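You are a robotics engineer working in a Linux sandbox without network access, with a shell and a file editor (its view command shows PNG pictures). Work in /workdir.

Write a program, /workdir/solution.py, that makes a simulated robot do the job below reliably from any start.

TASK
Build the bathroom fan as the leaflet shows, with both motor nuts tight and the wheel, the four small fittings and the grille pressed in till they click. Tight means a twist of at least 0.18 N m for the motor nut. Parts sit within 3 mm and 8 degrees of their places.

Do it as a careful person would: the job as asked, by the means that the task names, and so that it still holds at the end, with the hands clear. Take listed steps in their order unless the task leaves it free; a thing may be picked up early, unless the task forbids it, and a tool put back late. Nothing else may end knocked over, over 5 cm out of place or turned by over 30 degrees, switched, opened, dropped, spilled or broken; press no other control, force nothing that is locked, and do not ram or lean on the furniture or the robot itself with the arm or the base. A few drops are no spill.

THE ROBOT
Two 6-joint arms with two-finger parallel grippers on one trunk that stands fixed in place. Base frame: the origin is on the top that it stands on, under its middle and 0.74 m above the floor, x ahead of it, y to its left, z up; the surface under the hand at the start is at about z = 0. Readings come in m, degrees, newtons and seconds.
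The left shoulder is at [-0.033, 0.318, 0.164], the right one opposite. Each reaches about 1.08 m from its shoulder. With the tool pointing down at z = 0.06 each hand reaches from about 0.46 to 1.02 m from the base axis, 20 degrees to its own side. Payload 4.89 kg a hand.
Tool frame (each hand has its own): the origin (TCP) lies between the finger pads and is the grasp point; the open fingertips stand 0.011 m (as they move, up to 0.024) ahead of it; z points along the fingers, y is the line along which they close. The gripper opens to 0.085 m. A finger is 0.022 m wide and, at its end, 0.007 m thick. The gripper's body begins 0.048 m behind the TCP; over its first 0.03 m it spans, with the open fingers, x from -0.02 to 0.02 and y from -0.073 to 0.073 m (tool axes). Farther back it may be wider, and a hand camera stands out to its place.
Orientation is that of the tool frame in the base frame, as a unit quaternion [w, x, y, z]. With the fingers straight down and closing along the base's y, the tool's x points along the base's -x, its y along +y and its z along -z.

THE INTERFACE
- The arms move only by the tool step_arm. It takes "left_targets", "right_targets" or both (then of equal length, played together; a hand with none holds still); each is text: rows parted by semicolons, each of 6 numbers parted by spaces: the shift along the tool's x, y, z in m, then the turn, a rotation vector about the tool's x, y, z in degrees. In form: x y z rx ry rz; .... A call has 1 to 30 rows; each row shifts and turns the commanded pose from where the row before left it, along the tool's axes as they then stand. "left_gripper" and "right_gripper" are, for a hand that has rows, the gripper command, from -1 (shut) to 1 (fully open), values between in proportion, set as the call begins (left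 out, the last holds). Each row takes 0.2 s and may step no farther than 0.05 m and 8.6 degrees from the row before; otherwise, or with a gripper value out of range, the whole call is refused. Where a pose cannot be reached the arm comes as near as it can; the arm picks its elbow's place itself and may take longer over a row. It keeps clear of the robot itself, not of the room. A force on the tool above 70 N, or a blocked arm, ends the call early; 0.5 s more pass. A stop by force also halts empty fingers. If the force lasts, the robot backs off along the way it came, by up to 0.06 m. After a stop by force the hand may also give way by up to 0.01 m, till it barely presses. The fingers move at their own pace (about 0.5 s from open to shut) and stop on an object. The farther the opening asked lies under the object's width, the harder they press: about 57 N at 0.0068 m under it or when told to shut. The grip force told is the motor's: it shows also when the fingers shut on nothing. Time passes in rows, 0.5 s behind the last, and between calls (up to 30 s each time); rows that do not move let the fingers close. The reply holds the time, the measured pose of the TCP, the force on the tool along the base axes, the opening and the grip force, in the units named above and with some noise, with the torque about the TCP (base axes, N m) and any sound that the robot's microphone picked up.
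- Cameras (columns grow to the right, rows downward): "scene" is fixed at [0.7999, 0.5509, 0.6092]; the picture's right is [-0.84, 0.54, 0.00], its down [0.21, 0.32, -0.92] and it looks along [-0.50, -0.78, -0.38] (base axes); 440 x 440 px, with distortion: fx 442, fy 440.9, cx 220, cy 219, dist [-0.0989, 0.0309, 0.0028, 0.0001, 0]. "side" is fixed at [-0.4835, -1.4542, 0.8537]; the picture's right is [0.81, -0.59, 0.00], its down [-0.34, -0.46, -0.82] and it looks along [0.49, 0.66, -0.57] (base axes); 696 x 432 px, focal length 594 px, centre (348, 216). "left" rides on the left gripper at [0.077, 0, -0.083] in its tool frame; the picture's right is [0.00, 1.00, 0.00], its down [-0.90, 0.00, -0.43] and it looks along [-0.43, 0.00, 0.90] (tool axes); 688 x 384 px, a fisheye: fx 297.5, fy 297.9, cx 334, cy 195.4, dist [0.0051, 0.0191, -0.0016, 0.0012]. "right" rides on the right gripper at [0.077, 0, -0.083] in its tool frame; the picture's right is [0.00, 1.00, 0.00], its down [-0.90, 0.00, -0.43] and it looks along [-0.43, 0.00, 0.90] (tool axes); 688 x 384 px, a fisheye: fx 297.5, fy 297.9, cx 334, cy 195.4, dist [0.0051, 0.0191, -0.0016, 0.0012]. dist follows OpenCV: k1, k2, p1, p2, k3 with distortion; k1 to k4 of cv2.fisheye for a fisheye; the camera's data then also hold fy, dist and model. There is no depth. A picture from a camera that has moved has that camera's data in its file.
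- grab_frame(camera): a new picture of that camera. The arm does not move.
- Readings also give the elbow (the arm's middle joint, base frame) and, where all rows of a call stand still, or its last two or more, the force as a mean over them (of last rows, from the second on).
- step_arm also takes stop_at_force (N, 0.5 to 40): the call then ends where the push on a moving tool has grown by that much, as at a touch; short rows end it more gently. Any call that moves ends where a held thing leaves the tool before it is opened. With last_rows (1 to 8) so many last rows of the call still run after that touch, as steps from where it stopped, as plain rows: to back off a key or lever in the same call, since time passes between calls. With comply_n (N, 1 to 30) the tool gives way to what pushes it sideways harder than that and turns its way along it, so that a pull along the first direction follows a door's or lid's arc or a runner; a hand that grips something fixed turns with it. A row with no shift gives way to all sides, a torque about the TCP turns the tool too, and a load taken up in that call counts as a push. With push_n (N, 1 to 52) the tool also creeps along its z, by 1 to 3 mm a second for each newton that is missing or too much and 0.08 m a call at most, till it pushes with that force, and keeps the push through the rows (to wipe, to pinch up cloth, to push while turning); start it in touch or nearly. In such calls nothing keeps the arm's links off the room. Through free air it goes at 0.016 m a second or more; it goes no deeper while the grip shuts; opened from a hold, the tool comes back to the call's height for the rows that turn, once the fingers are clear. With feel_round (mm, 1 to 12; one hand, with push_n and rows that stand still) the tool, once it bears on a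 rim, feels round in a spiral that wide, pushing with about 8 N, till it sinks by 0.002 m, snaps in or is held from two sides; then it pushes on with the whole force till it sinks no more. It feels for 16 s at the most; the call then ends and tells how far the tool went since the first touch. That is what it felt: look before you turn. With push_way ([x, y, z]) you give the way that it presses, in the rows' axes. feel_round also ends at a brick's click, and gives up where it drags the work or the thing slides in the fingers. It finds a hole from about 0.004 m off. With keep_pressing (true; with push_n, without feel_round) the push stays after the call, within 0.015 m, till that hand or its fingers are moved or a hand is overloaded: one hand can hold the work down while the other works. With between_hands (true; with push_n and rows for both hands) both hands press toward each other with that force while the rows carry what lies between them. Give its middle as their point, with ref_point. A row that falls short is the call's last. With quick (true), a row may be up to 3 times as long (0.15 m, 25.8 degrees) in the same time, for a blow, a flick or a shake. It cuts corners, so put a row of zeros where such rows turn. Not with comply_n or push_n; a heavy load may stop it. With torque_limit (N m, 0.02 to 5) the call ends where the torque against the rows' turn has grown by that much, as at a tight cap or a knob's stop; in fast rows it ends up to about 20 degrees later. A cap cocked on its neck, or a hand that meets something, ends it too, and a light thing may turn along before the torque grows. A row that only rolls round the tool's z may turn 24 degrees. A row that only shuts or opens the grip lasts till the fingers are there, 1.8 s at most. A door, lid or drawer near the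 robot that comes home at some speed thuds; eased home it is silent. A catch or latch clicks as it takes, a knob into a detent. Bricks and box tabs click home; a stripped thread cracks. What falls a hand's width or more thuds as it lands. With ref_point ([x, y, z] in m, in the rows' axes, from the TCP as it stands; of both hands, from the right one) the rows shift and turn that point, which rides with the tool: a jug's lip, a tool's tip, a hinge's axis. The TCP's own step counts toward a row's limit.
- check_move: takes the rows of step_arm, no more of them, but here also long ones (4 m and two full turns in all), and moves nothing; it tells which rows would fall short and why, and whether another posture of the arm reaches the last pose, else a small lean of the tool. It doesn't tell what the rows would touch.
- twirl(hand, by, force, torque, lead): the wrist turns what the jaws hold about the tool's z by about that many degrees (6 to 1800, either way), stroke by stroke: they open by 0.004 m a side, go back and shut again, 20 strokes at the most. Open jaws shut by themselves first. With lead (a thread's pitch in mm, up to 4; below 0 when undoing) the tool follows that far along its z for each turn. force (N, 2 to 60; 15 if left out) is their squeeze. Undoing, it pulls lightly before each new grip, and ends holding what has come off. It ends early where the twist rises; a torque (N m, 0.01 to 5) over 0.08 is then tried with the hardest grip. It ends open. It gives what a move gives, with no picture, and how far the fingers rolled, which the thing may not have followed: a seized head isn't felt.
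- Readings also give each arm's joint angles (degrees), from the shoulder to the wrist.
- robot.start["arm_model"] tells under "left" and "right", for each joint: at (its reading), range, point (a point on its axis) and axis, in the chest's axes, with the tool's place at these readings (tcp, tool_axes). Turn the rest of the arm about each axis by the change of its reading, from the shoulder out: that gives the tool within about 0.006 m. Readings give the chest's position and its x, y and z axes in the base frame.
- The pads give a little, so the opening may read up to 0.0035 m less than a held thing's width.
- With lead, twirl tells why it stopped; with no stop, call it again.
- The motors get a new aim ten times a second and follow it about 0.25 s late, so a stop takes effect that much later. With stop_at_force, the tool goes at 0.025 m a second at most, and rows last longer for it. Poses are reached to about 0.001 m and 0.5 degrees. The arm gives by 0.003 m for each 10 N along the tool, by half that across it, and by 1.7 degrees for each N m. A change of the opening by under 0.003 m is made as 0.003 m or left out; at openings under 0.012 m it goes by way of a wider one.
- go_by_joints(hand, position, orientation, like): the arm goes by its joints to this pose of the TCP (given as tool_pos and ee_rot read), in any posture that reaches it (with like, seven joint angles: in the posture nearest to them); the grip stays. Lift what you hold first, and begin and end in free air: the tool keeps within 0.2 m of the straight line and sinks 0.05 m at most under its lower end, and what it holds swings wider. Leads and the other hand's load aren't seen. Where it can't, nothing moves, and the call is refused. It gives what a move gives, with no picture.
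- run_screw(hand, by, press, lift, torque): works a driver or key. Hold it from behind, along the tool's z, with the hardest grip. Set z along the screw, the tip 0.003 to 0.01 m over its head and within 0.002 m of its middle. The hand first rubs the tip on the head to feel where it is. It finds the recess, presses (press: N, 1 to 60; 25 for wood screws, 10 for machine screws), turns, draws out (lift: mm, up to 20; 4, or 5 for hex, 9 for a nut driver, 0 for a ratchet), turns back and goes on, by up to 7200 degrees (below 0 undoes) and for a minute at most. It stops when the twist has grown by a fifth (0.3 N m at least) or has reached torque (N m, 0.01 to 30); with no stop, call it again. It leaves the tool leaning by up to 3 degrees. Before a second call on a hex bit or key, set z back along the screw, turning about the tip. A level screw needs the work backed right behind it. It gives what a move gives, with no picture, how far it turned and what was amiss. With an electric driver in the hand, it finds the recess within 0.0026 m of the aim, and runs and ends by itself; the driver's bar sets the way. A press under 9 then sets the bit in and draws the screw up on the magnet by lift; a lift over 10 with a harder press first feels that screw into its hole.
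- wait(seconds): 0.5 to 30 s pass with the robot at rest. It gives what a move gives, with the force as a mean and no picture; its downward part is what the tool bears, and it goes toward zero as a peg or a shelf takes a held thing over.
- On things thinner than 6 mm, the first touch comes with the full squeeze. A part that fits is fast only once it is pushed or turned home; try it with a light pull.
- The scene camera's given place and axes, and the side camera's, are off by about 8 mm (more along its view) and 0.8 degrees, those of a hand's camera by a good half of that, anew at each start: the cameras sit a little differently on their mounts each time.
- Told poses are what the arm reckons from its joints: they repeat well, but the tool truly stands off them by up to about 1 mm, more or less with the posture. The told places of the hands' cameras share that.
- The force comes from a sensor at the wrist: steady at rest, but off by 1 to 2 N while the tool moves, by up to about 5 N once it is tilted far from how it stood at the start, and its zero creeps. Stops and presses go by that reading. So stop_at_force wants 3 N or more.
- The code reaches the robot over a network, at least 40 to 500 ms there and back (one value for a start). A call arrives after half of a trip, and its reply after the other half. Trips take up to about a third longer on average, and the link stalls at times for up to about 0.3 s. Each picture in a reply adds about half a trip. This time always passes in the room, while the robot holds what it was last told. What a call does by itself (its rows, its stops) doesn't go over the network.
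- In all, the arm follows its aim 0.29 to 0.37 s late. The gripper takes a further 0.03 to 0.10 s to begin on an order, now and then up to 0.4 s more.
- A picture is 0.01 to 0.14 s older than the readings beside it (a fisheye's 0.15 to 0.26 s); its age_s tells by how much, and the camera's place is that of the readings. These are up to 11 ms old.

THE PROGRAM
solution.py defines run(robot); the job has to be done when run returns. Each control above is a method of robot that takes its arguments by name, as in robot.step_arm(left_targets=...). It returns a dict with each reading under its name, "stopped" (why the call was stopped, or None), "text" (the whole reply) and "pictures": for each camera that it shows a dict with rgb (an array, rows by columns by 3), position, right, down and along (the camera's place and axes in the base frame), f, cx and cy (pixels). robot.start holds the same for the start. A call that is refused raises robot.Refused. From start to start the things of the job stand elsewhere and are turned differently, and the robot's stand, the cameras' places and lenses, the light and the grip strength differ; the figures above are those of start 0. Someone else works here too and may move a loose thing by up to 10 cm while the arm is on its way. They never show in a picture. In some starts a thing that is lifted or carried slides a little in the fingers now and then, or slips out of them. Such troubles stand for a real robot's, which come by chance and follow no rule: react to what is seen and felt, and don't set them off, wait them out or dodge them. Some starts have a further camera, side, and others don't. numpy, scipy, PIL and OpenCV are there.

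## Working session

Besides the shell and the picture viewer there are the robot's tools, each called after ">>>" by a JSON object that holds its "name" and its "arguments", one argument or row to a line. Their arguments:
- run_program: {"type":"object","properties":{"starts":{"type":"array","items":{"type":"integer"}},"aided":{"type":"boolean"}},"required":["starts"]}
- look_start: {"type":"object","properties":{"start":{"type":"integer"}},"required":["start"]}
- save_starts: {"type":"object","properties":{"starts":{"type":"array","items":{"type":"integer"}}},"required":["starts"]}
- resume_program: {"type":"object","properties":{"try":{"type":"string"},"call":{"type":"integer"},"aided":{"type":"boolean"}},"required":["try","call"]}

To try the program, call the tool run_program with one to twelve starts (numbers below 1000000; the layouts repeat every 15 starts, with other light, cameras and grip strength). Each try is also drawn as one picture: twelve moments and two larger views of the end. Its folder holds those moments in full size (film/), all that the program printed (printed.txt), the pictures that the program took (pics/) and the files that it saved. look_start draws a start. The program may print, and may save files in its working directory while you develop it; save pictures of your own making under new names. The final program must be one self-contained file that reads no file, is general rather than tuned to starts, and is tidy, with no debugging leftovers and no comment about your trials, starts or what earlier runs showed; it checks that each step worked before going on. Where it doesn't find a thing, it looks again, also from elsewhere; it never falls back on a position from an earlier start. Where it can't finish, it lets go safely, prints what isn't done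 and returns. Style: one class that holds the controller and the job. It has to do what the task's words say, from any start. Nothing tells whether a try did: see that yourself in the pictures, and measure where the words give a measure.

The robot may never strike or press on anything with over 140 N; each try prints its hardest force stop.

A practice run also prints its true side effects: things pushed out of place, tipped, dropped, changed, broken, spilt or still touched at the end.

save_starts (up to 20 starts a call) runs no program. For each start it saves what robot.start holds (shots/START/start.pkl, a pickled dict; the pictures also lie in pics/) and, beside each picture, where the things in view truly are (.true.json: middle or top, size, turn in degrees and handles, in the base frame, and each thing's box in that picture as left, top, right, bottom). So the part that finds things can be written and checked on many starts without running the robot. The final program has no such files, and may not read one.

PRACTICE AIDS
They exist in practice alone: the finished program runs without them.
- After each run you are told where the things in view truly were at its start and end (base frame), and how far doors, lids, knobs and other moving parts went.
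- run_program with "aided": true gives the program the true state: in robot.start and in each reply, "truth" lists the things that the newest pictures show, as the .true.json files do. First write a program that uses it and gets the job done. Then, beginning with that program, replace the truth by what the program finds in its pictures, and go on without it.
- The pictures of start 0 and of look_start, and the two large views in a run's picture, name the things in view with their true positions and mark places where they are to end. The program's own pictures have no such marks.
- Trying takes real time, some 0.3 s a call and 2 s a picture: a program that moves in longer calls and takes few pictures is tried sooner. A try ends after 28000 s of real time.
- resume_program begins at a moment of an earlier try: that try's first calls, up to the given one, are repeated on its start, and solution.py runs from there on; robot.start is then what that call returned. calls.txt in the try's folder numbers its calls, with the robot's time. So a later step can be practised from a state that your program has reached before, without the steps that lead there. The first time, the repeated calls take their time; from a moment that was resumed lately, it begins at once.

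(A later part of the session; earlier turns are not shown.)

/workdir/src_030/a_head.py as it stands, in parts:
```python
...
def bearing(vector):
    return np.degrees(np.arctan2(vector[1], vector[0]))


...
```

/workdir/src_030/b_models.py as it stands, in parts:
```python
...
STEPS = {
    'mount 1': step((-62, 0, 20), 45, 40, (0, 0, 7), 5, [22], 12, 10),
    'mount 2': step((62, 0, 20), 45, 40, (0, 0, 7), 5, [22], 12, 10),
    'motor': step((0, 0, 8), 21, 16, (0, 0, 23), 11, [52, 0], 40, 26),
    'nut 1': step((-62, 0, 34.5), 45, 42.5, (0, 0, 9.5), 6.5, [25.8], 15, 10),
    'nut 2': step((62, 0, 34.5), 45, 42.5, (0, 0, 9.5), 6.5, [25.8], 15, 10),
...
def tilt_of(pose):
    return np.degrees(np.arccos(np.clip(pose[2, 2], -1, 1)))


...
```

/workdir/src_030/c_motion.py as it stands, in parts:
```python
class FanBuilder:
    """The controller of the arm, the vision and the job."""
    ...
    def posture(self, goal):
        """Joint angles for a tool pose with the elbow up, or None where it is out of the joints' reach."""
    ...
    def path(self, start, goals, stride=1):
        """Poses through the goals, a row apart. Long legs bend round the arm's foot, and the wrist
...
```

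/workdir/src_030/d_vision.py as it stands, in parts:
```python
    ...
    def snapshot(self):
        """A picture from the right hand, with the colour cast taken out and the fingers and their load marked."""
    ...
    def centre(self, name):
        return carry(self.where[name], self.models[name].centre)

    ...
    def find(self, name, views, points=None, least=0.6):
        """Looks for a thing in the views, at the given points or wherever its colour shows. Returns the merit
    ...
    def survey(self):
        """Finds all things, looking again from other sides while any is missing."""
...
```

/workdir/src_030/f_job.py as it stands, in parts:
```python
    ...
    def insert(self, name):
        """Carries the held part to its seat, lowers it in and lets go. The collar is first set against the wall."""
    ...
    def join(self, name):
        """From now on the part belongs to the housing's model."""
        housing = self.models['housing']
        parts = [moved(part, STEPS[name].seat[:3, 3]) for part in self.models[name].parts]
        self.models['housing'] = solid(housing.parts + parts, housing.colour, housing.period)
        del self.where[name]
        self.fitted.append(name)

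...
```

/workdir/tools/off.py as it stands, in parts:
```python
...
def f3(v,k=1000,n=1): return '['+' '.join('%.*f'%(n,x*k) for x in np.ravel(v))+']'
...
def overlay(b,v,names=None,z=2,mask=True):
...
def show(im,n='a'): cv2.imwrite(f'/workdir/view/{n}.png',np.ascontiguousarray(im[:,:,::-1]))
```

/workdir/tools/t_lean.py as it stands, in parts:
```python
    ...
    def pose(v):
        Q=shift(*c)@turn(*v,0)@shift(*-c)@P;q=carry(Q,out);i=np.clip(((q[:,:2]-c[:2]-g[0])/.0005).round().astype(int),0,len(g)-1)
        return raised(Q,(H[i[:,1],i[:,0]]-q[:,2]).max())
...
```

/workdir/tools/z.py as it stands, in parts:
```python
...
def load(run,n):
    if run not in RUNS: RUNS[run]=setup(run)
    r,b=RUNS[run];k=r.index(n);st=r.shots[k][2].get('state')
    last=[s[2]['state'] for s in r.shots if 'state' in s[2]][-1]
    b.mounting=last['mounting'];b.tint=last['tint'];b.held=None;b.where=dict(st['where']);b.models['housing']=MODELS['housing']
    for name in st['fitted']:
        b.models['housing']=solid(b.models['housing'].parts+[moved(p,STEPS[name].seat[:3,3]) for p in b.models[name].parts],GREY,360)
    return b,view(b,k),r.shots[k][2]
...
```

```bash
cd /workdir && cat runs/030_start87/printed.txt; ls runs/030_start87; sed -n '795,880p' runs/030_start87/calls.txt | cut -c1-170; cat tools/sheet.py; cat tools/t_74.py; cat tools/off.py
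```

```text
nut 2: it has left the fingers
capacitor: it does not sit in the fingers as it should
capacitor: there is no room to set it down
capacitor: there is no room to set it down
capacitor: there is no room to set it down
capacitor: there is no room to set it down
capacitor: there is no room to set it down
capacitor: there is no room to set it down
capacitor: there is no room to set it down
capacitor: there is no room to set it down
capacitor: there is no room to set it down
Not done: capacitor, collar, grille
calls.txt
film
film.png
pics
printed.txt
solution.py
795 1435.2 s grab_frame
796 1436.8 s step_arm
797 1442.2 s step_arm
798 1442.6 s check_move
799 1444.4 s step_arm
800 1445.0 s grab_frame
801 1445.6 s check_move
802 1448.9 s step_arm
803 1449.6 s grab_frame
804 1452.0 s check_move
805 1452.6 s check_move
806 1455.2 s step_arm
807 1455.8 s grab_frame
808 1456.8 s check_move
809 1458.2 s step_arm
810 1461.6 s step_arm
811 1462.2 s grab_frame
812 1464.7 s check_move
813 1465.3 s check_move
814 1468.5 s step_arm
815 1469.2 s grab_frame
816 1475.4 s check_move
817 1476.0 s check_move
818 1477.2 s step_arm
819 1480.2 s step_arm
820 1482.1 s step_arm
821 1482.8 s grab_frame
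822 1484.4 s step_arm
823 1486.0 s step_arm
824 1487.8 s step_arm
825 1489.6 s step_arm
826 1491.4 s step_arm
827 1493.2 s step_arm
828 1495.0 s step_arm
829 1496.8 s step_arm
830 1498.6 s step_arm
831 1500.4 s step_arm
832 1502.3 s step_arm
833 1508.8 s step_arm
834 1510.6 s step_arm
835 1512.3 s step_arm
836 1513.9 s step_arm
"""contact sheet of a run's hand pictures: sheet.py RUN first last [cols]"""
import sys,glob,json
from PIL import Image, ImageDraw
fs=[f for f in sorted(glob.glob(f'/workdir/runs/{sys.argv[1]}/pics/*right.png')) if int(sys.argv[2])<=int(f.split('/')[-1][:3])<=int(sys.argv[3])]
C=int(sys.argv[4]) if len(sys.argv)>4 else 4;W=1600//C;H=W*384//688
im=Image.new('RGB',(C*W,H*((len(fs)+C-1)//C)))
for i,f in enumerate(fs):
    t=Image.open(f).convert('RGB').resize((W,H));p=json.load(open(f[:-3]+'json'))['position'];ImageDraw.Draw(t).text((3,3),f.split('/')[-1][:3]+' %.2f %.2f %.2f'%tuple(p),fill='yellow');im.paste(t,((i%C)*W,(i//C)*H))
im.save('/workdir/view/a.png')
"""replay of a clean run's pictures (no shots.pkl): the fallen collar"""
import sys;sys.path.insert(0,'/workdir/tools')
from off import *
import json
from PIL import Image
R='/workdir/runs/027_start74/pics/'
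class Rb:
    def __init__(s):
        s.start=pickle.load(open('/workdir/shots/14/start.pkl','rb'));s.start['pictures']['right']=s.pic('000')
    def pic(s,n): return {**json.load(open(R+n+'_right.json')),'rgb':np.array(Image.open(R+n+'_right.png').convert('RGB'))}
    def grab_frame(s,camera): return {'pictures':{'right':s.pic(s.n)},'right_finger_gap':.085}
    def check_move(s,**k): return {'text':''}
def state():
    b=FanBuilder(Rb());N=[f.split('/')[-1][:3] for f in sorted(glob.glob(R+'*right.png'))][1:]
    def v(n): b.robot.n=n;return b.snapshot()
    V=[v(n) for n in N[:5]];b.look_into_housing=lambda:[v(n) for n in N[5:9]];b.calibrate(V)
    b.where['board 1']=shift(.35,-.89)@turn(z=-90);b.where['board 2']=shift(.35,-.3)@turn(z=-90);b.where['grille']=shift(.372,-.302,.006)
    for k in list(STEPS)[:-2]: b.where[k]=np.eye(4);b.join(k)
    W=[v('496'),v('499')];print('merit',b.find('collar',W));show(np.vstack([overlay(b,w,['collar']) for w in W]))
    return b
if __name__=='__main__':
    b=state();P=b.where['collar'];print(P.round(3),b.centre('collar'),tilt_of(P),b.polar(P[:3,3]));pickle.dump(b.where,open('/tmp/w74.pkl','wb'))
    b.aim=hanging((.33,-.7,.2),0);b.reading['right_joint angles']=np.insert(b.posture(b.aim),2,0)
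    import collections
    for purpose in('seat','stand','aside'):
        c=collections.Counter()
        for cost,h in b.holds('collar',purpose):
            cr=b.crowding(h.tool,h.opening,way=h.way);st=b.strain(h.tool,h.opening)
            c[round(h.width*1000),'crowd' if cr==np.inf else '', 'strain' if st==np.inf else '']+=1
        print(purpose,dict(c))
    try: h=b.plan('collar');print('plan',h.width,h.direct,tilt_of(h.stand),tilt_of(h.tool))
    except RuntimeError as e: print(e)
"""offline harness: replays stored pictures through the program's vision"""
import sys,glob,pickle,time,numpy as np,cv2
import os
os.system("rm -f /workdir/view/a.png")
src=''.join(open(f).read() for f in sorted(glob.glob('/workdir/'+os.environ.get('SRC','src')+'/*.py')))
exec(compile(src,'sol','exec'),globals())
time=Record(sleep=lambda s:0,time=time.time)
def f3(v,k=1000,n=1): return '['+' '.join('%.*f'%(n,x*k) for x in np.ravel(v))+']'
class Fake:
    def __init__(s,run):
        s.shots=[x for x in pickle.load(open(glob.glob(f'/workdir/runs/{run}/shots.pkl')[0] if glob.glob(f'/workdir/runs/{run}/shots.pkl') else glob.glob(f'/workdir/runs/{run}*/shots.pkl')[0],'rb'))]
        s.start={**s.shots[0][2],'pictures':{'right':s.shots[0][1]}}; s.k=0
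    def grab_frame(s,camera):
        n,p,r=s.shots[s.k]; return {**r,'pictures':{'right':p}}
    def index(s,n): return [x[0] for x in s.shots].index(str(n))
FanBuilder.trace=lambda *a:0
def setup(run):
    r=Fake(run);return r,FanBuilder(r)
def view(b,k):
    b.robot.k=k;return b.snapshot()
KIND={'fan housing':'housing','motor mount':'mount','fan motor':'motor','duct collar':'collar','motor nut':'nut','motor capacitor':'capacitor','blower wheel':'wheel','fan grille':'grille','fan receptacle':'receptacle','cable gland':'gland','humidity sensor':'sensor','fan parts board':'board','fan grille board':'board'}
def truths(r,ks=None):
    out=[]
    for k,(n,p,rep) in enumerate(r.shots):
        if ks is not None and k not in ks: continue
        for t in rep.get('truth',[]):
            if t['name'] in KIND and not any(o['name']==t['name'] and norm(np.subtract(o['centre'],t['centre']))<.008 for o in out): out.append({**t,'kind':KIND[t['name']]})
    return out
def tpose(t):
    m=MODELS[t['kind']];return shift(*t['centre'])@turn(z=t['yaw'])@shift(*-m.centre)
def overlay(b,v,names=None,z=2,mask=True):
    im=cv2.resize(np.clip(255*(v.image/255)**.8,0,255).astype(np.uint8),None,fx=z,fy=z,interpolation=cv2.INTER_CUBIC)
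    if mask: im[cv2.morphologyEx(cv2.resize(v.clear,None,fx=z,fy=z,interpolation=0),cv2.MORPH_GRADIENT,np.ones((2,2)))>0]=(0,255,255)
    for n in names or b.where:
        e=expected_edges(v,b.models[n],b.where[n],b.scene(n))
        if len(e.points)==0: continue
        o,w=match_edges(v,e,2)
        for u,oo,ww in zip(e.pixels,o,w): cv2.circle(im,tuple((((u+.5)*z-.5)*8).round().astype(int).tolist()),8,(0,255,0) if abs(oo)<1.1 and ww>.15 else (255,0,255),-1,cv2.LINE_AA,3)
    return im
def show(im,n='a'): cv2.imwrite(f'/workdir/view/{n}.png',np.ascontiguousarray(im[:,:,::-1]))
```

```bash
cd /workdir && ls runs/030_start87/pics | tail -30 | tr '\n' ' '; python3 tools/sheet.py 030_start87 780 875 3
```

```text
801_right.json 801_right.png 805_right.json 805_right.png 810_right.json 810_right.png 815_right.json 815_right.png 823_right.json 823_right.png 834_right.json 834_right.png 838_right.json 838_right.png 842_right.json 842_right.png 849_right.json 849_right.png 854_right.json 854_right.png 857_right.json 857_right.png 861_right.json 861_right.png 865_right.json 865_right.png 869_right.json 869_right.png 875_right.json 875_right.png 
```

View /workdir/view/a.png

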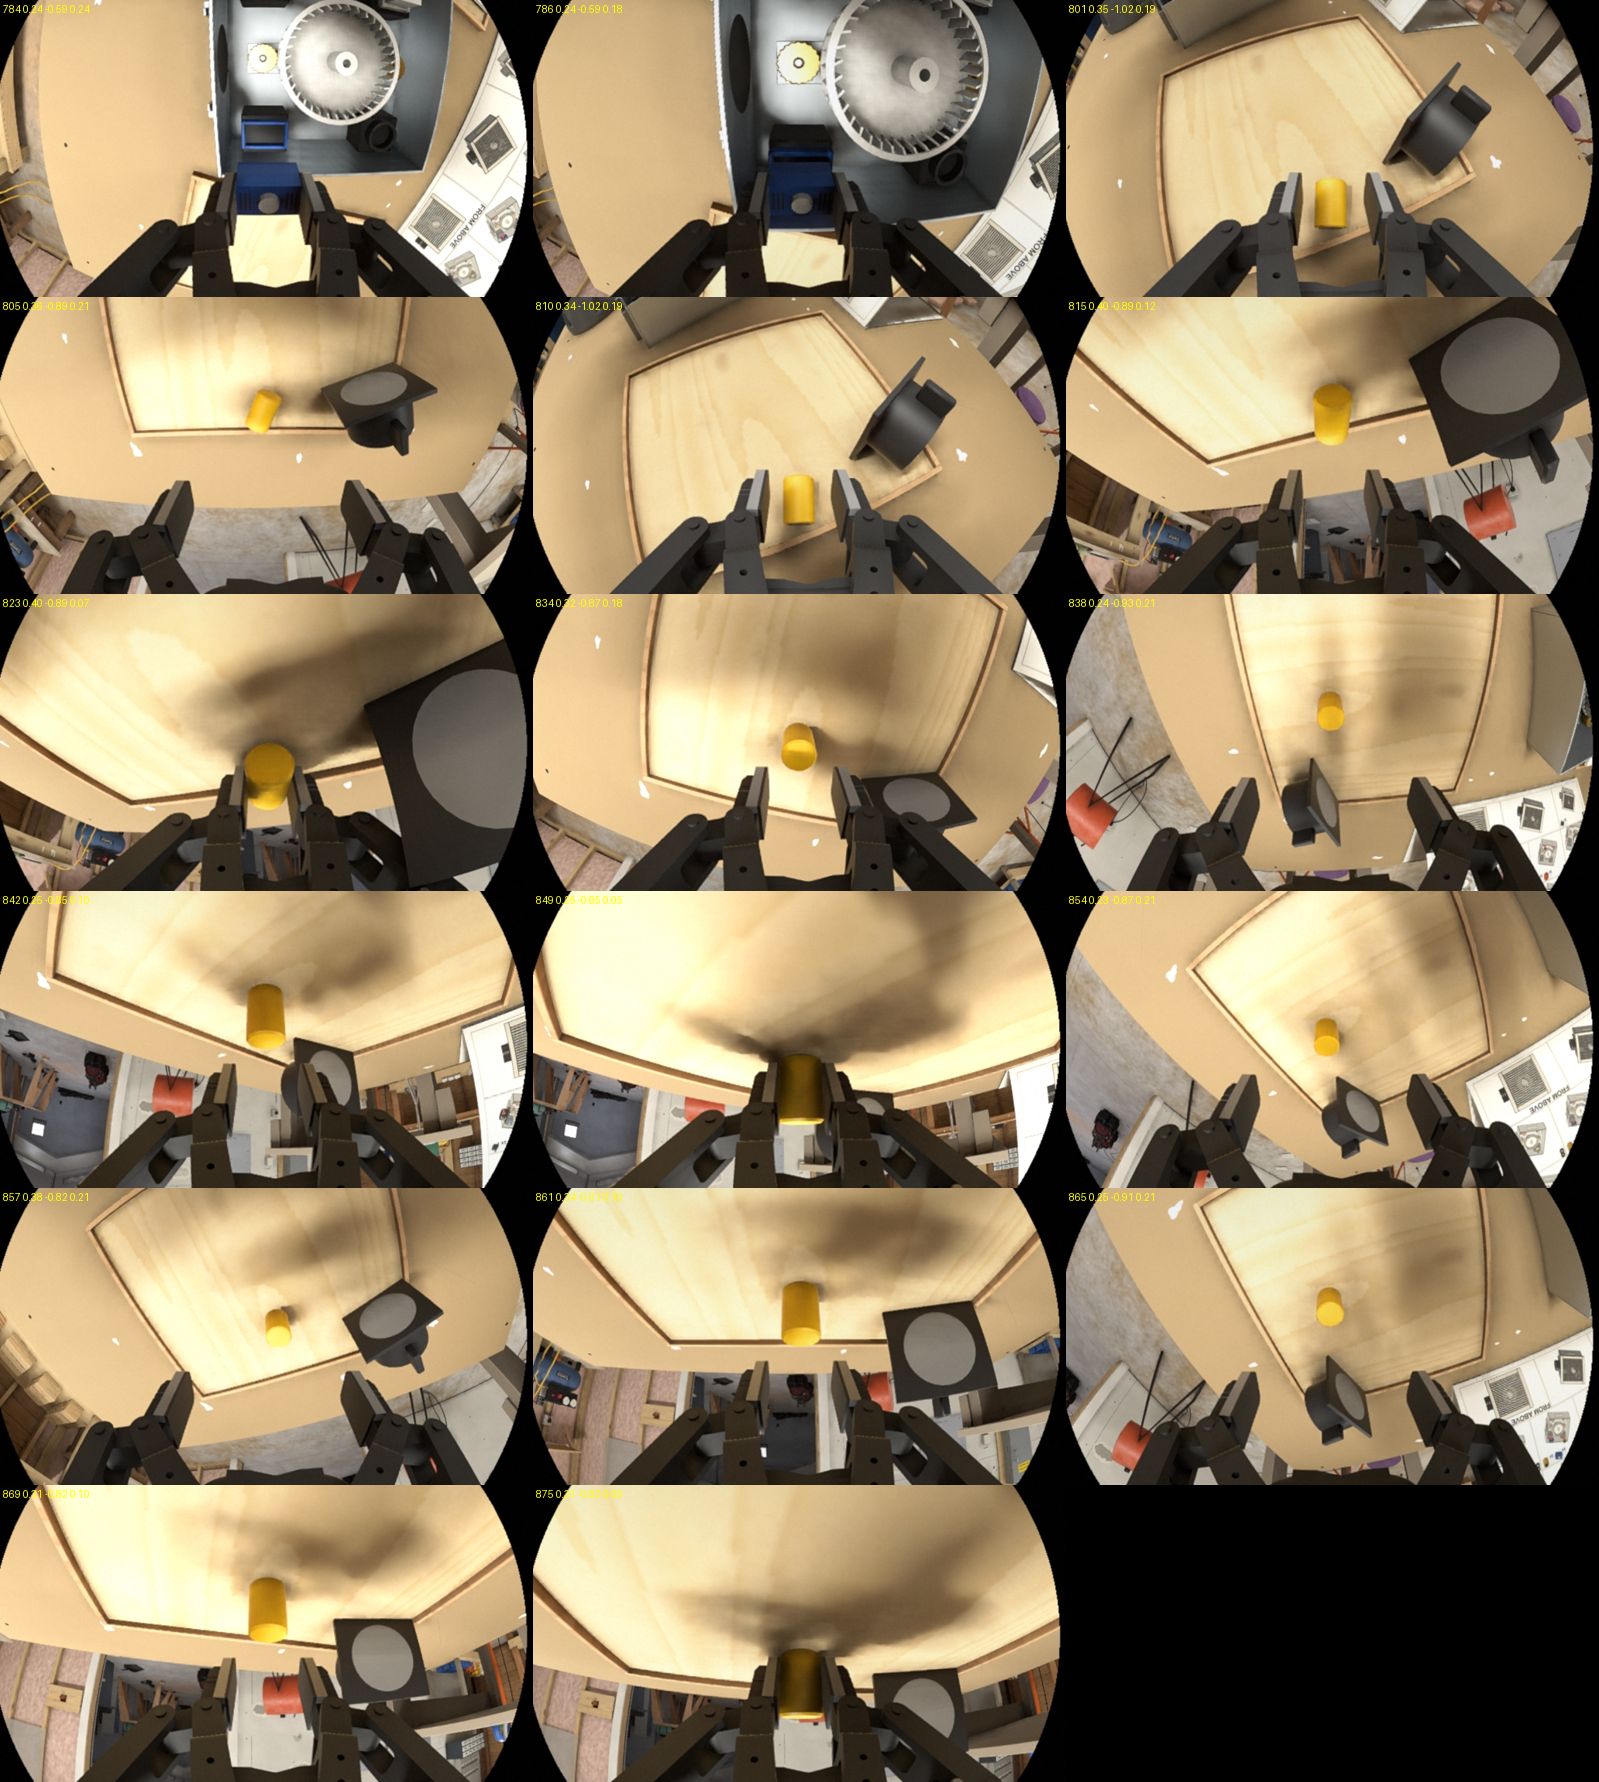

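```bash
cd /workdir && python3 - <<'E'
import json,glob
for s in (12,):
    for f in glob.glob(f'shots/{s}/pics/*scene*.true.json')+glob.glob(f'shots/{s}/pics/*side*.true.json')[:1]:
        d=json.load(open(f));d=d if isinstance(d,list) else d.get('things',d)
        for t in d:
            if 'capac' in t['name'] or 'nut' in t['name']: print(f,t)
E
cat tools/mock.py; ls runs/030_start87/pics | grep png | tr '\n' ' '
```

```text
shots/12/pics/000_scene.true.json {'name': 'motor nut', 'centre': [0.073, -0.255, 0.008], 'size': [0.026, 0.026, 0.015], 'yaw': 145.0, 'tilt': 0, 'foot_top_z': [0.0, 0.015], 'box': [128, 238, 134, 243]}
shots/12/pics/000_scene.true.json {'name': 'motor capacitor', 'centre': [0.355, -0.993, 0.019], 'size': [0.025, 0.025, 0.037], 'yaw': -3.0, 'tilt': 90, 'foot_top_z': [0.006, 0.031], 'box': [347, 277, 362, 290]}
shots/12/pics/000_scene.true.json {'name': 'motor nut', 'centre': [0.233, -0.39, 0.014], 'size': [0.026, 0.026, 0.015], 'yaw': -90.0, 'tilt': 0, 'foot_top_z': [0.006, 0.021], 'box': [186, 237, 193, 242]}
shots/12/pics/000_side.true.json {'name': 'motor nut', 'centre': [0.073, -0.255, 0.008], 'size': [0.026, 0.026, 0.015], 'yaw': 145.0, 'tilt': 0, 'foot_top_z': [0.0, 0.015], 'box': [434, 250, 445, 261]}
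shots/12/pics/000_side.true.json {'name': 'motor capacitor', 'centre': [0.355, -0.993, 0.019], 'size': [0.025, 0.025, 0.037], 'yaw': -3.0, 'tilt': 90, 'foot_top_z': [0.006, 0.031], 'box': [180, 142, 191, 156]}
shots/12/pics/000_side.true.json {'name': 'motor nut', 'centre': [0.233, -0.39, 0.014], 'size': [0.026, 0.026, 0.015], 'yaw': -90.0, 'tilt': 0, 'foot_top_z': [0.006, 0.021], 'box': [353, 253, 363, 264]}
"""crude offline robot: python3 tools/mock.py LAYOUT [seed for troubles]; runs solution.py (dev build) in /tmp/mockN"""
import sys,os,json,glob,pickle,numpy as np
exec(compile(open('/workdir/solution.py').read(),'/workdir/solution.py','exec'),globals())
K={'fan housing':'housing','motor mount':'mount','fan motor':'motor','duct collar':'collar','motor nut':'nut','motor capacitor':'capacitor','blower wheel':'wheel','fan grille':'grille','fan receptacle':'receptacle','cable gland':'gland','humidity sensor':'sensor','fan parts board':'board','fan grille board':'board'}
import time as _t;time=Record(sleep=lambda s:0,process_time=_t.process_time)
MOVE=os.environ.get('MOVE','').split();SLIP=eval(os.environ.get('SLIP','{}'))
class Mock:
    class Refused(Exception): pass
    def __init__(s,n,seed):
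        s.start=pickle.load(open(f'/workdir/shots/{n}/start.pkl','rb'));s.b=FanBuilder(s);s.T=s.b.tool();s.g=.085;s.f=0;s.held=None;s.t=0;s.things=[];s.rng=np.random.default_rng(seed);s.trouble=seed>0
        s.pic=s.start['pictures']['right'];C=shift(*s.pic['position']);C[:3,:3]=np.transpose([s.pic[a] for a in('right','down','along')]);s.cam=inv(s.T)@C
        for f in glob.glob(f'/workdir/shots/{n}/pics/*.true.json'):
            d=json.load(open(f));d=d['things'] if isinstance(d,dict) else d
            for t in d:
                if t['name'] in K and not any(o.name==t['name'] and norm(np.subtract(o.c,t['centre']))<.008 for o in s.things):
                    m=MODELS[K[t['name']]];yaw=0 if (t.get('tilt',0)>45 and not m.period) else t['yaw']
                    s.things.append(Record(name=t['name'],c=t['centre'],kind=K[t['name']],m=m,seat=None,P=shift(*t['centre'])@turn(z=yaw)@turn(x=t.get('tilt',0))@shift(*-m.centre)))
        if sum(t.kind=='board' for t in s.things)<2: s.things.append(Record(name='fan grille board',kind='board',m=MODELS['board'],seat=None,P=shift(.35,-.3)@turn(z=-90)))
        s.H=[t for t in s.things if t.kind=='housing'][0]
    def reply(s,stopped=None,heard=None):
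        q=Rotation.from_matrix(s.T[:3,:3]).as_quat();a=s.b.posture(s.T);s.a=np.insert(a,2,0) if a is not None else s.a;s.t+=1
        d=dict(time_s=s.t,right_tool_pos=s.T[:3,3].tolist(),right_ee_rot=[q[3],*q[:3]],right_finger_gap=s.g,right_grasp_force=s.f,right_ft_force=[0,0,0],right_ft_torque=[0,0,getattr(s,'tz',0)],stopped=stopped,text=stopped or '',heard=heard)
        d['right_joint angles']=s.a.tolist();return {**{k:v for k,v in s.start.items() if k.startswith('left')},**d}
    def check_move(s,**k): return {'text':''}
    def seat_of(s,t,P,within):
        for n,j in STEPS.items():
            if kind_of(n)==t.kind and norm((s.H.P@j.seat)[:2,3]-P[:2,3])<within and (abs(P[2,2]) if t.kind=='mount' else P[2,2])>.98: return j
    def floor(s,t,P):
        c=carry(P,t.m.centre);r=render([(o.m,o.P) for o in s.things if o is not t],c,np.array([[0,0,-1.]]));return max(0,c[2]-r.depth[0])
    def blocked(s,T,way):
        if s.held:
            t=s.held;P=T@t.rel
            if way[2]>.5: return False
            if t.kind=='collar' and way[2]>-.5: return (inv(s.H.P)@P)[0,3]<.1215
            j=s.seat_of(t,P,.0015)
            if j: return way[2]<-.5 and P[2,3]<j.seat[2,3]+.001*j.clicks+.0065*(t.kind=='nut')
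            j=s.seat_of(t,P,.01)
            return P[2,3]<j.seat[2,3]+j.travel if j else way[2]<-.5 and bottom(t.m,P)<s.floor(t,P)
        p=carry(T,hand_points(s.g));p=p[p[:,2]<p[:,2].min()+.004]
        return p[:,2].min()<0 or any(distances(t.m,carry(inv(t.P),p)).min()<0 for t in s.things if norm(t.P[:3,3]-T[:3,3])<.25)
    def drop(s):
        t,s.held,s.f=s.held,None,0;j=s.seat_of(t,t.P,.0015)
        if j: t.P[2,3]=min(t.P[2,3],j.seat[2,3]+.0065) if t.kind=='nut' else j.seat[2,3]+.001*j.clicks;t.seat=j
        else: t.P=at_rest(t.m,t.P,s.floor(t,t.P))
        if t.kind=='mount' and t.P[2,2]<-.9: t.P=turned_over(t.m,t.P)
    def twirl(s,**k):
        if s.held: z=s.held.P[2,3];t=s.held;s.drop();s.T=raised(s.T,t.P[2,3]-z)
        s.g=.034;return s.reply('the twist at the wrist rose to the torque asked for')
    def wait(s,**k): return s.reply()
    def step_arm(s,right_targets=None,right_gripper=None,stop_at_force=None,push_n=None,feel_round=None,torque_limit=None,**k):
        if right_targets is None: return s.reply()
        R=[list(map(float,r.split())) for r in right_targets.split(';')];assert len(R)<=30
        if right_gripper is not None:
            g=(right_gripper+1)/2*.085
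            if s.held and g>s.g: s.drop()
            if not s.held and g<s.g:
                tip=carry(s.T,[0,0,fingertip(s.g)-.003])
                for t in s.things:
                    line=tip+np.outer(np.arange(-s.g/2,s.g/2,.0002),s.T[:3,1]);line=np.vstack([line+d*s.T[:3,0] for d in (-.006,0,.006)]);ins=np.flatnonzero((distances(t.m,carry(inv(t.P),line)).min(0)<0).reshape(3,-1).any(0))
                    if t.kind not in('housing','board') and len(ins) and np.ptp(ins)*.0002>g:
                        g=np.ptp(ins)*.0002;s.held=t;s.f=50;t.P=shift(*(s.T[:3,1]*(s.g/2-(ins[0]+ins[-1])*.0001)))@t.P;t.rel=inv(s.T)@t.P;s.cmd=(right_gripper+1)/2*.085
            if not(s.held and g<s.g and s.held is not None and 'ins' not in dir()): s.g=g
        if push_n:
            if s.held and feel_round:
                j=s.seat_of(s.held,s.held.P,.004)
                if j: s.T=shift(*((s.H.P@j.seat)[:3,3]-s.held.P[:3,3]+[0,0,.001*j.clicks+.0065*(s.held.kind=='nut')]))@s.T;s.held.P=s.T@s.held.rel
            elif not s.held and push_n>30:
                for t in s.things:
                    if t.seat and t.seat.clicks and norm(t.P[:2,3]-s.T[:2,3])<.01 and t.P[2,3]>t.seat.seat[2,3]+1e-4: t.P[2,3]-=.001;s.T=raised(s.T,-.001);return s.reply(None,'snap')
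            return s.reply()
        s.tz=0
        if s.held and s.held.kind in MOVE and norm((s.T-s.H.P)[:2,3])>.2:
            MOVE.remove(s.held.kind);c=s.H.P[:3,3].copy();d=np.array([s.rng.uniform(-.05,.06),s.rng.uniform(-.025,.025),0]);M=shift(*(c+d))@turn(z=s.rng.uniform(-12,12))@shift(*-c);print('MOCK housing moved',d.round(3))
            for t in s.things:
                if t is s.H or t.seat: t.P=M@t.P
        if s.held and s.held.kind in SLIP and norm((s.T-s.H.P)[:2,3])<.3 and s.T[2,3]>.12:
            t=s.held;k=SLIP.pop(t.kind);print('MOCK slip',t.kind,t.P[:3,3].round(3));t.P=t.P@shift(*t.m.centre)@t.m.rests[k]@shift(*-t.m.centre);s.drop();s.g=s.cmd;return s.reply('a held thing left the tool')
        if s.held and s.held.kind=='nut' and not any(R[0][:5]) and R[0][5]>0:
            j=s.seat_of(s.held,s.held.P,.003);room=(s.held.P[2,3]-j.seat[2,3])*360000;a=sum(r[5] for r in R);b=min(a,max(room,0)) if torque_limit else a
            s.T=raised(s.T@turn(z=b),-b/360000);s.held.P=s.T@s.held.rel;s.tz=max(0,b-room)*.012;return s.reply('torque' if b<a else None)
        for r in R:
            assert norm(r[:3])<=.05 and norm(r[3:])<=(8.6 if any(r[:5]) else 24),r
            n=int(norm(r[:3])/.0005)+1 if stop_at_force else 1;T0=s.T
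            for i in range(1,n+1):
                T=T0@shift(*np.multiply(r[:3],i/n))@turn(*np.multiply(r[3:],i/n))
                if stop_at_force and s.blocked(T,unit(T[:3,3]-T0[:3,3])): return s.reply('the force on the tool changed by as much as was asked')
                s.T=T
                if s.held: s.held.P=T@s.held.rel
            if s.trouble and s.held and s.rng.random()<.008:
                t=s.held;print('MOCK slip',t.kind,t.P[:3,3].round(3));t.P=shift(*s.rng.normal(0,.01,2))@t.P@shift(*t.m.centre)@t.m.rests[s.rng.integers(len(t.m.rests))]@shift(*-t.m.centre);s.drop();s.g=s.cmd;return s.reply('a held thing left the tool')
        return s.reply()
    def grab_frame(s,camera):
        C=s.T@s.cam;p=dict(s.pic,position=C[:3,3].tolist(),right=C[:3,0].tolist(),down=C[:3,1].tolist(),along=C[:3,2].tolist())
        v=Record(pose=C@shift(.002,-.003,.002)@turn(.3,-.4,.2),centre=np.array([p['cx'],p['cy']]),focal=np.array([p['f'],p['fy']]),lens=np.r_[p['dist'][::-1],1])
        r=render([(t.m,t.P) for t in s.things],v.pose[:3,3],sight(v,np.mgrid[0:384,0:688][::-1].reshape(2,-1).T))
        p['rgb']=np.clip(cv2.GaussianBlur((r.colour*r.light[:,None]).reshape(384,688,3),(0,0),.8)+s.rng.normal(0,2,(384,688,3)),0,255).astype(np.uint8)
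        return {'pictures':{'right':p},'text':'','stopped':None,'truth':[dict(name=t.name,centre=carry(t.P,t.m.centre).round(4).tolist(),yaw=round(bearing(t.P[:3,0])),tilt=round(tilt_of(t.P))) for t in s.things]}
n=int(sys.argv[1]);os.makedirs(f'/workdir/runs/mock{n}',exist_ok=True);os.chdir(f'/workdir/runs/mock{n}')
run(Mock(n,int(sys.argv[2]) if len(sys.argv)>2 else 0))
000_left.png 000_right.png 000_scene.png 000_side.png 005_right.png 008_right.png 012_right.png 015_right.png 019_right.png 023_right.png 027_right.png 030_right.png 034_right.png 039_right.png 042_right.png 046_right.png 049_right.png 053_right.png 057_right.png 060_right.png 064_right.png 068_right.png 072_right.png 076_right.png 079_right.png 082_right.png 086_right.png 089_right.png 093_right.png 096_right.png 100_right.png 106_right.png 113_right.png 119_right.png 121_right.png 137_right.png 146_right.png 151_right.png 153_right.png 166_right.png 173_right.png 178_right.png 181_right.png 195_right.png 201_right.png 213_right.png 220_right.png 225_right.png 227_right.png 282_right.png 285_right.png 288_right.png 291_right.png 294_right.png 298_right.png 301_right.png 304_right.png 307_right.png 311_right.png 314_right.png 317_right.png 320_right.png 323_right.png 326_right.png 330_right.png 333_right.png 336_right.png 340_right.png 343_right.png 346_right.png 349_right.png 352_right.png 355_right.png 358_right.png 361_right.png 364_right.png 368_right.png 371_right.png 374_right.png 378_right.png 381_right.png 384_right.png 387_right.png 390_right.png 393_right.png 396_right.png 399_right.png 405_right.png 408_right.png 412_right.png 419_right.png 426_right.png 429_right.png 433_right.png 438_right.png 442_right.png 447_right.png 454_right.png 465_right.png 469_right.png 473_right.png 480_right.png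 491_right.png 497_right.png 502_right.png 504_right.png 561_right.png 567_right.png 572_right.png 574_right.png 627_right.png 666_right.png 671_right.png 673_right.png 689_right.png 693_right.png 697_right.png 702_right.png 709_right.png 720_right.png 727_right.png 732_right.png 734_right.png 747_right.png 751_right.png 755_right.png 762_right.png 773_right.png 779_right.png 784_right.png 786_right.png 801_right.png 805_right.png 810_right.png 815_right.png 823_right.png 834_right.png 838_right.png 842_right.png 849_right.png 854_right.png 857_right.png 861_right.png 865_right.png 869_right.png 875_right.png 
```

```bash
cd /workdir && cat > tools/replay.py <<'E'
"""replay of a clean run's pictures: b=replayer(RUN); b.v(n) = view of picture n; surveyed(RUN) = state after the survey (cached)"""
import sys;sys.path.insert(0,'/workdir/tools')
from off import *
import json
from PIL import Image
class Rb:
    class Refused(Exception): pass
    def __init__(s,run):
        s.R=f'/workdir/runs/{run}/pics/';s.start=pickle.load(open('/workdir/shots/14/start.pkl','rb'));s.start['pictures']['right']=s.pic(0)
        s.N=sorted(int(f.split('/')[-1].split('_')[0]) for f in glob.glob(s.R+'*right.png'))[1:];s.g=.085
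    def pic(s,n): n='%03d'%n;return {**json.load(open(s.R+n+'_right.json')),'rgb':np.array(Image.open(s.R+n+'_right.png').convert('RGB'))}
    def grab_frame(s,camera): return {'pictures':{'right':s.pic(s.n)},'right_finger_gap':s.g}
    def check_move(s,**k): return {'text':''}
def replayer(run):
    b=FanBuilder(Rb(run))
    def v(n,g=.085):
        b.robot.n=n;b.robot.g=g;w=b.snapshot();b.aim=w.tool;a=b.posture(b.aim)
        if a is not None: b.reading['right_joint angles']=np.insert(a,2,0)
        return w
    b.v=v;return b
def surveyed(run,fresh=False):
    b=replayer(run);f=f'/tmp/sv_{run}.pkl'
    if fresh or not os.path.exists(f):
        N=iter(b.robot.N);b.look_at=lambda *a,**k:b.v(next(N));b.survey();del b.look_at
        pickle.dump((b.where,b.mounting,b.tint,b.robot.n),open(f,'wb'))
    b.where,b.mounting,b.tint,b.last=pickle.load(open(f,'rb'));return b
def upto(b,name):
    for k in STEPS:
        if k==name: return b
        b.where[k]=np.eye(4);b.join(k)
def desc(b,n):
    if n not in b.where: return 'none'
    P=b.where[n];return f3(b.centre(n),1,3)+' tilt %.0f zaxis %.0f yaw %.0f'%(tilt_of(P),bearing(P[:3,2]),bearing(P[:3,0]))
E
cat > /tmp/r87.py <<'E'
import sys;sys.path.insert(0,'/workdir/tools')
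from replay import *
b=surveyed('030_start87');print(b.last,b.tint)
for n in b.models: print(n,desc(b,n))
upto(b,'capacitor')
of=b.appraise
def ap(name,pose,views):
    f=of(name,pose,views);print('   fit tilt %.0f z %.0f share %.2f count %d merit %.2f weight %.1f'%(tilt_of(f.pose),bearing(f.pose[:3,2]),f.share,f.count,f.merit,f.weight));return f
b.appraise=ap
V=[]
for n,g in ((801,.037),(805,.085),(810,.037),(815,.037)):
    V.append(b.v(n,g));m=b.find('capacitor',V,[b.centre('capacitor')],least=.5);print(n,m,desc(b,'capacitor'))
show(np.vstack([overlay(b,w,['capacitor'],z=2)[300:700,400:1000] for w in V]))
E
export OMP_NUM_THREADS=1; time python3 /tmp/r87.py
```

```text
100 [0.6881513 0.6855394 0.6657813]
foot [0.060 -0.420 0.115] tilt 0 zaxis 0 yaw 0
housing [0.293 -0.582 0.041] tilt 0 zaxis 0 yaw -161
board 1 [0.350 -0.300 0.006] tilt 0 zaxis 0 yaw 90
board 2 [0.349 -0.890 0.006] tilt 0 zaxis 0 yaw 90
mount 1 [0.131 -0.133 0.006] tilt 0 zaxis 0 yaw -180
mount 2 [0.138 -0.255 0.006] tilt 0 zaxis -39 yaw 120
motor [0.324 -0.855 0.038] tilt 0 zaxis 0 yaw 90
nut 1 [0.233 -0.390 0.014] tilt 0 zaxis -172 yaw -60
nut 2 none
wheel [0.432 -0.825 0.019] tilt 0 zaxis 0 yaw -180
gland [0.122 -0.866 0.014] tilt 0 zaxis 0 yaw -180
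receptacle [0.272 -0.781 0.016] tilt 90 zaxis 19 yaw 109
sensor [0.233 -0.992 0.016] tilt 90 zaxis -132 yaw -42
capacitor [0.355 -0.992 0.019] tilt 90 zaxis 69 yaw 159
collar [0.462 -0.976 0.050] tilt 0 zaxis 0 yaw -66
grille [0.383 -0.300 0.022] tilt 0 zaxis 0 yaw 90
   fit tilt 90 z -112 share 0.83 count 173 merit 0.85 weight 60.2
   fit tilt 90 z 68 share 0.89 count 158 merit 0.92 weight 66.9
   fit tilt 90 z -21 share 0.55 count 96 merit 0.55 weight 4.9
   fit tilt 180 z -90 share 0.34 count 82 merit 0.37 weight -22.9
   fit tilt 0 z 0 share 0.21 count 173 merit 0.04 weight -79.0
   fit tilt 90 z -112 share 0.82 count 173 merit 0.84 weight 59.1
801 0.9232335110728327 [0.356 -0.994 0.019] tilt 90 zaxis 68 yaw 158
   fit tilt 90 z 68 share 0.66 count 334 merit 0.68 weight 61.1
   fit tilt 90 z -112 share 0.72 count 297 merit 0.74 weight 71.2
   fit tilt 90 z 156 share 0.34 count 266 merit 0.32 weight -48.9
   fit tilt 90 z -25 share 0.37 count 228 merit 0.36 weight -32.9
   fit tilt 0 z 0 share 0.22 count 319 merit 0.16 weight -108.0
   fit tilt 180 z -90 share 0.34 count 167 merit 0.35 weight -36.5
   fit tilt 90 z 68 share 0.65 count 334 merit 0.67 weight 56.5
   fit tilt 90 z -112 share 0.72 count 297 merit 0.75 weight 73.3
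   fit tilt 90 z 68 share 0.65 count 334 merit 0.67 weight 57.3
   fit tilt 90 z -18 share 0.32 count 188 merit 0.30 weight -36.9
   fit tilt 90 z 156 share 0.35 count 266 merit 0.32 weight -47.8
   fit tilt 180 z -90 share 0.33 count 167 merit 0.34 weight -38.0
   fit tilt 0 z 0 share 0.21 count 319 merit 0.16 weight -109.6
   fit tilt 90 z -113 share 0.73 count 297 merit 0.75 weight 74.9
   fit tilt 90 z 68 share 0.65 count 334 merit 0.67 weight 56.6
   fit tilt 90 z -17 share 0.33 count 188 merit 0.31 weight -35.0
   fit tilt 90 z 157 share 0.36 count 264 merit 0.33 weight -45.2
   fit tilt 180 z 90 share 0.26 count 179 merit 0.27 weight -53.9
   fit tilt 0 z 90 share 0.22 count 321 merit 0.17 weight -105.3
   fit tilt 90 z -112 share 0.72 count 297 merit 0.75 weight 73.3
   fit tilt 90 z 68 share 0.65 count 334 merit 0.67 weight 55.6
   fit tilt 90 z -16 share 0.35 count 188 merit 0.33 weight -31.2
   fit tilt 90 z 157 share 0.35 count 266 merit 0.32 weight -47.4
   fit tilt 180 z 174 share 0.26 count 178 merit 0.28 weight -51.5
   fit tilt 0 z -8 share 0.19 count 320 merit 0.14 weight -116.6
   fit tilt 90 z -112 share 0.72 count 297 merit 0.74 weight 71.2
   fit tilt 90 z 68 share 0.65 count 334 merit 0.67 weight 58.1
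   fit tilt 90 z -21 share 0.40 count 194 merit 0.39 weight -21.5
   fit tilt 90 z 153 share 0.32 count 268 merit 0.29 weight -56.1
   fit tilt 180 z -156 share 0.33 count 172 merit 0.35 weight -38.5
   fit tilt 0 z -39 share 0.20 count 321 merit 0.14 weight -114.7
   fit tilt 90 z -113 share 0.73 count 297 merit 0.75 weight 74.9
   fit tilt 90 z 68 share 0.65 count 334 merit 0.67 weight 56.6
   fit tilt 90 z -17 share 0.33 count 188 merit 0.31 weight -35.0
   fit tilt 90 z 157 share 0.36 count 264 merit 0.33 weight -45.2
   fit tilt 180 z -90 share 0.32 count 166 merit 0.34 weight -39.1
   fit tilt 0 z -90 share 0.21 count 322 merit 0.16 weight -110.0
   fit tilt 90 z -112 share 0.72 count 297 merit 0.75 weight 73.3
   fit tilt 90 z 68 share 0.65 count 334 merit 0.67 weight 55.6
   fit tilt 90 z -16 share 0.35 count 188 merit 0.33 weight -31.2
   fit tilt 90 z 157 share 0.35 count 266 merit 0.32 weight -47.4
   fit tilt 180 z 12 share 0.33 count 167 merit 0.34 weight -39.4
   fit tilt 0 z 167 share 0.21 count 323 merit 0.14 weight -115.9
   fit tilt 90 z -112 share 0.72 count 297 merit 0.74 weight 71.2
   fit tilt 90 z 68 share 0.65 count 334 merit 0.67 weight 58.1
   fit tilt 90 z -21 share 0.40 count 194 merit 0.39 weight -21.5
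   fit tilt 90 z 153 share 0.32 count 268 merit 0.29 weight -56.1
   fit tilt 180 z 6 share 0.34 count 167 merit 0.35 weight -37.4
   fit tilt 0 z -172 share 0.22 count 316 merit 0.16 weight -106.5
   fit tilt 90 z 68 share 0.65 count 334 merit 0.67 weight 56.0
805 0.7522266548773208 [0.356 -0.995 0.019] tilt 90 zaxis -113 yaw -23
   fit tilt 90 z -112 share 0.71 count 471 merit 0.74 weight 112.2
   fit tilt 90 z 68 share 0.73 count 492 merit 0.76 weight 125.7
   fit tilt 90 z -18 share 0.42 count 278 merit 0.42 weight -22.2
   fit tilt 90 z 162 share 0.33 count 264 merit 0.33 weight -44.5
   fit tilt 180 z -90 share 0.25 count 263 merit 0.26 weight -76.1
   fit tilt 0 z 0 share 0.18 count 505 merit 0.10 weight -200.9
   fit tilt 90 z -112 share 0.71 count 471 merit 0.74 weight 111.0
810 0.7554098444228421 [0.356 -0.994 0.019] tilt 90 zaxis 68 yaw 158
   fit tilt 90 z -112 share 0.69 count 524 merit 0.71 weight 111.7
   fit tilt 90 z 68 share 0.69 count 567 merit 0.70 weight 116.0
   fit tilt 90 z 161 share 0.37 count 409 merit 0.34 weight -64.1
   fit tilt 90 z -25 share 0.44 count 346 merit 0.44 weight -21.3
   fit tilt 0 z 0 share 0.22 count 618 merit 0.17 weight -204.1
   fit tilt 180 z -90 share 0.25 count 369 merit 0.25 weight -106.0
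   fit tilt 90 z -112 share 0.69 count 524 merit 0.72 weight 113.9
   fit tilt 90 z -112 share 0.69 count 524 merit 0.71 weight 110.8
   fit tilt 90 z 68 share 0.68 count 567 merit 0.70 weight 114.0
   fit tilt 90 z 161 share 0.39 count 409 merit 0.36 weight -57.0
   fit tilt 90 z -25 share 0.45 count 343 merit 0.44 weight -20.9
   fit tilt 0 z 0 share 0.22 count 618 merit 0.17 weight -202.6
   fit tilt 180 z -90 share 0.25 count 369 merit 0.25 weight -105.9
   fit tilt 90 z -112 share 0.69 count 524 merit 0.71 weight 111.9
   fit tilt 90 z 68 share 0.69 count 567 merit 0.71 weight 116.7
   fit tilt 90 z 161 share 0.38 count 399 merit 0.36 weight -57.1
   fit tilt 90 z -23 share 0.39 count 340 merit 0.39 weight -37.3
   fit tilt 0 z 90 share 0.22 count 614 merit 0.19 weight -193.3
   fit tilt 180 z 90 share 0.29 count 359 merit 0.30 weight -82.4
   fit tilt 90 z -112 share 0.69 count 524 merit 0.71 weight 112.6
   fit tilt 90 z 68 share 0.69 count 567 merit 0.70 weight 115.0
   fit tilt 90 z 161 share 0.36 count 408 merit 0.34 weight -67.3
   fit tilt 90 z -25 share 0.45 count 343 merit 0.44 weight -19.6
   fit tilt 0 z -8 share 0.22 count 617 merit 0.17 weight -201.2
   fit tilt 147 z 125 share 0.14 count 457 merit 0.12 weight -173.5
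   fit tilt 90 z -112 share 0.69 count 524 merit 0.72 weight 113.1
   fit tilt 90 z 68 share 0.69 count 567 merit 0.71 weight 118.6
   fit tilt 90 z 156 share 0.39 count 428 merit 0.37 weight -55.4
   fit tilt 90 z -30 share 0.32 count 359 merit 0.32 weight -63.6
   fit tilt 0 z -39 share 0.22 count 620 merit 0.17 weight -204.6
   fit tilt 180 z -156 share 0.26 count 369 merit 0.25 weight -103.3
   fit tilt 90 z -112 share 0.69 count 524 merit 0.71 weight 111.9
   fit tilt 90 z 68 share 0.69 count 567 merit 0.71 weight 116.7
   fit tilt 90 z 161 share 0.38 count 399 merit 0.36 weight -57.1
   fit tilt 90 z -23 share 0.39 count 340 merit 0.39 weight -37.3
   fit tilt 0 z -90 share 0.22 count 617 merit 0.17 weight -203.6
   fit tilt 180 z -90 share 0.26 count 369 merit 0.25 weight -102.9
   fit tilt 90 z -112 share 0.69 count 524 merit 0.71 weight 112.6
   fit tilt 90 z 68 share 0.69 count 567 merit 0.70 weight 115.0
   fit tilt 90 z 161 share 0.36 count 408 merit 0.34 weight -67.3
   fit tilt 90 z -25 share 0.45 count 343 merit 0.44 weight -19.6
   fit tilt 0 z 167 share 0.17 count 614 merit 0.12 weight -234.8
   fit tilt 180 z 12 share 0.17 count 364 merit 0.17 weight -131.0
   fit tilt 90 z -112 share 0.69 count 524 merit 0.72 weight 113.1
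   fit tilt 90 z 68 share 0.69 count 567 merit 0.71 weight 118.6
   fit tilt 90 z 156 share 0.39 count 428 merit 0.37 weight -55.4
   fit tilt 90 z -30 share 0.32 count 359 merit 0.32 weight -63.6
   fit tilt 0 z -172 share 0.18 count 614 merit 0.14 weight -218.5
   fit tilt 180 z 6 share 0.28 count 358 merit 0.29 weight -85.4
   fit tilt 90 z -112 share 0.69 count 524 merit 0.71 weight 110.8
815 0.7092543710907601 [0.356 -0.994 0.019] tilt 90 zaxis 68 yaw 158
real	2m1.527s
user	1m59.541s
sys	0m0.413s
```

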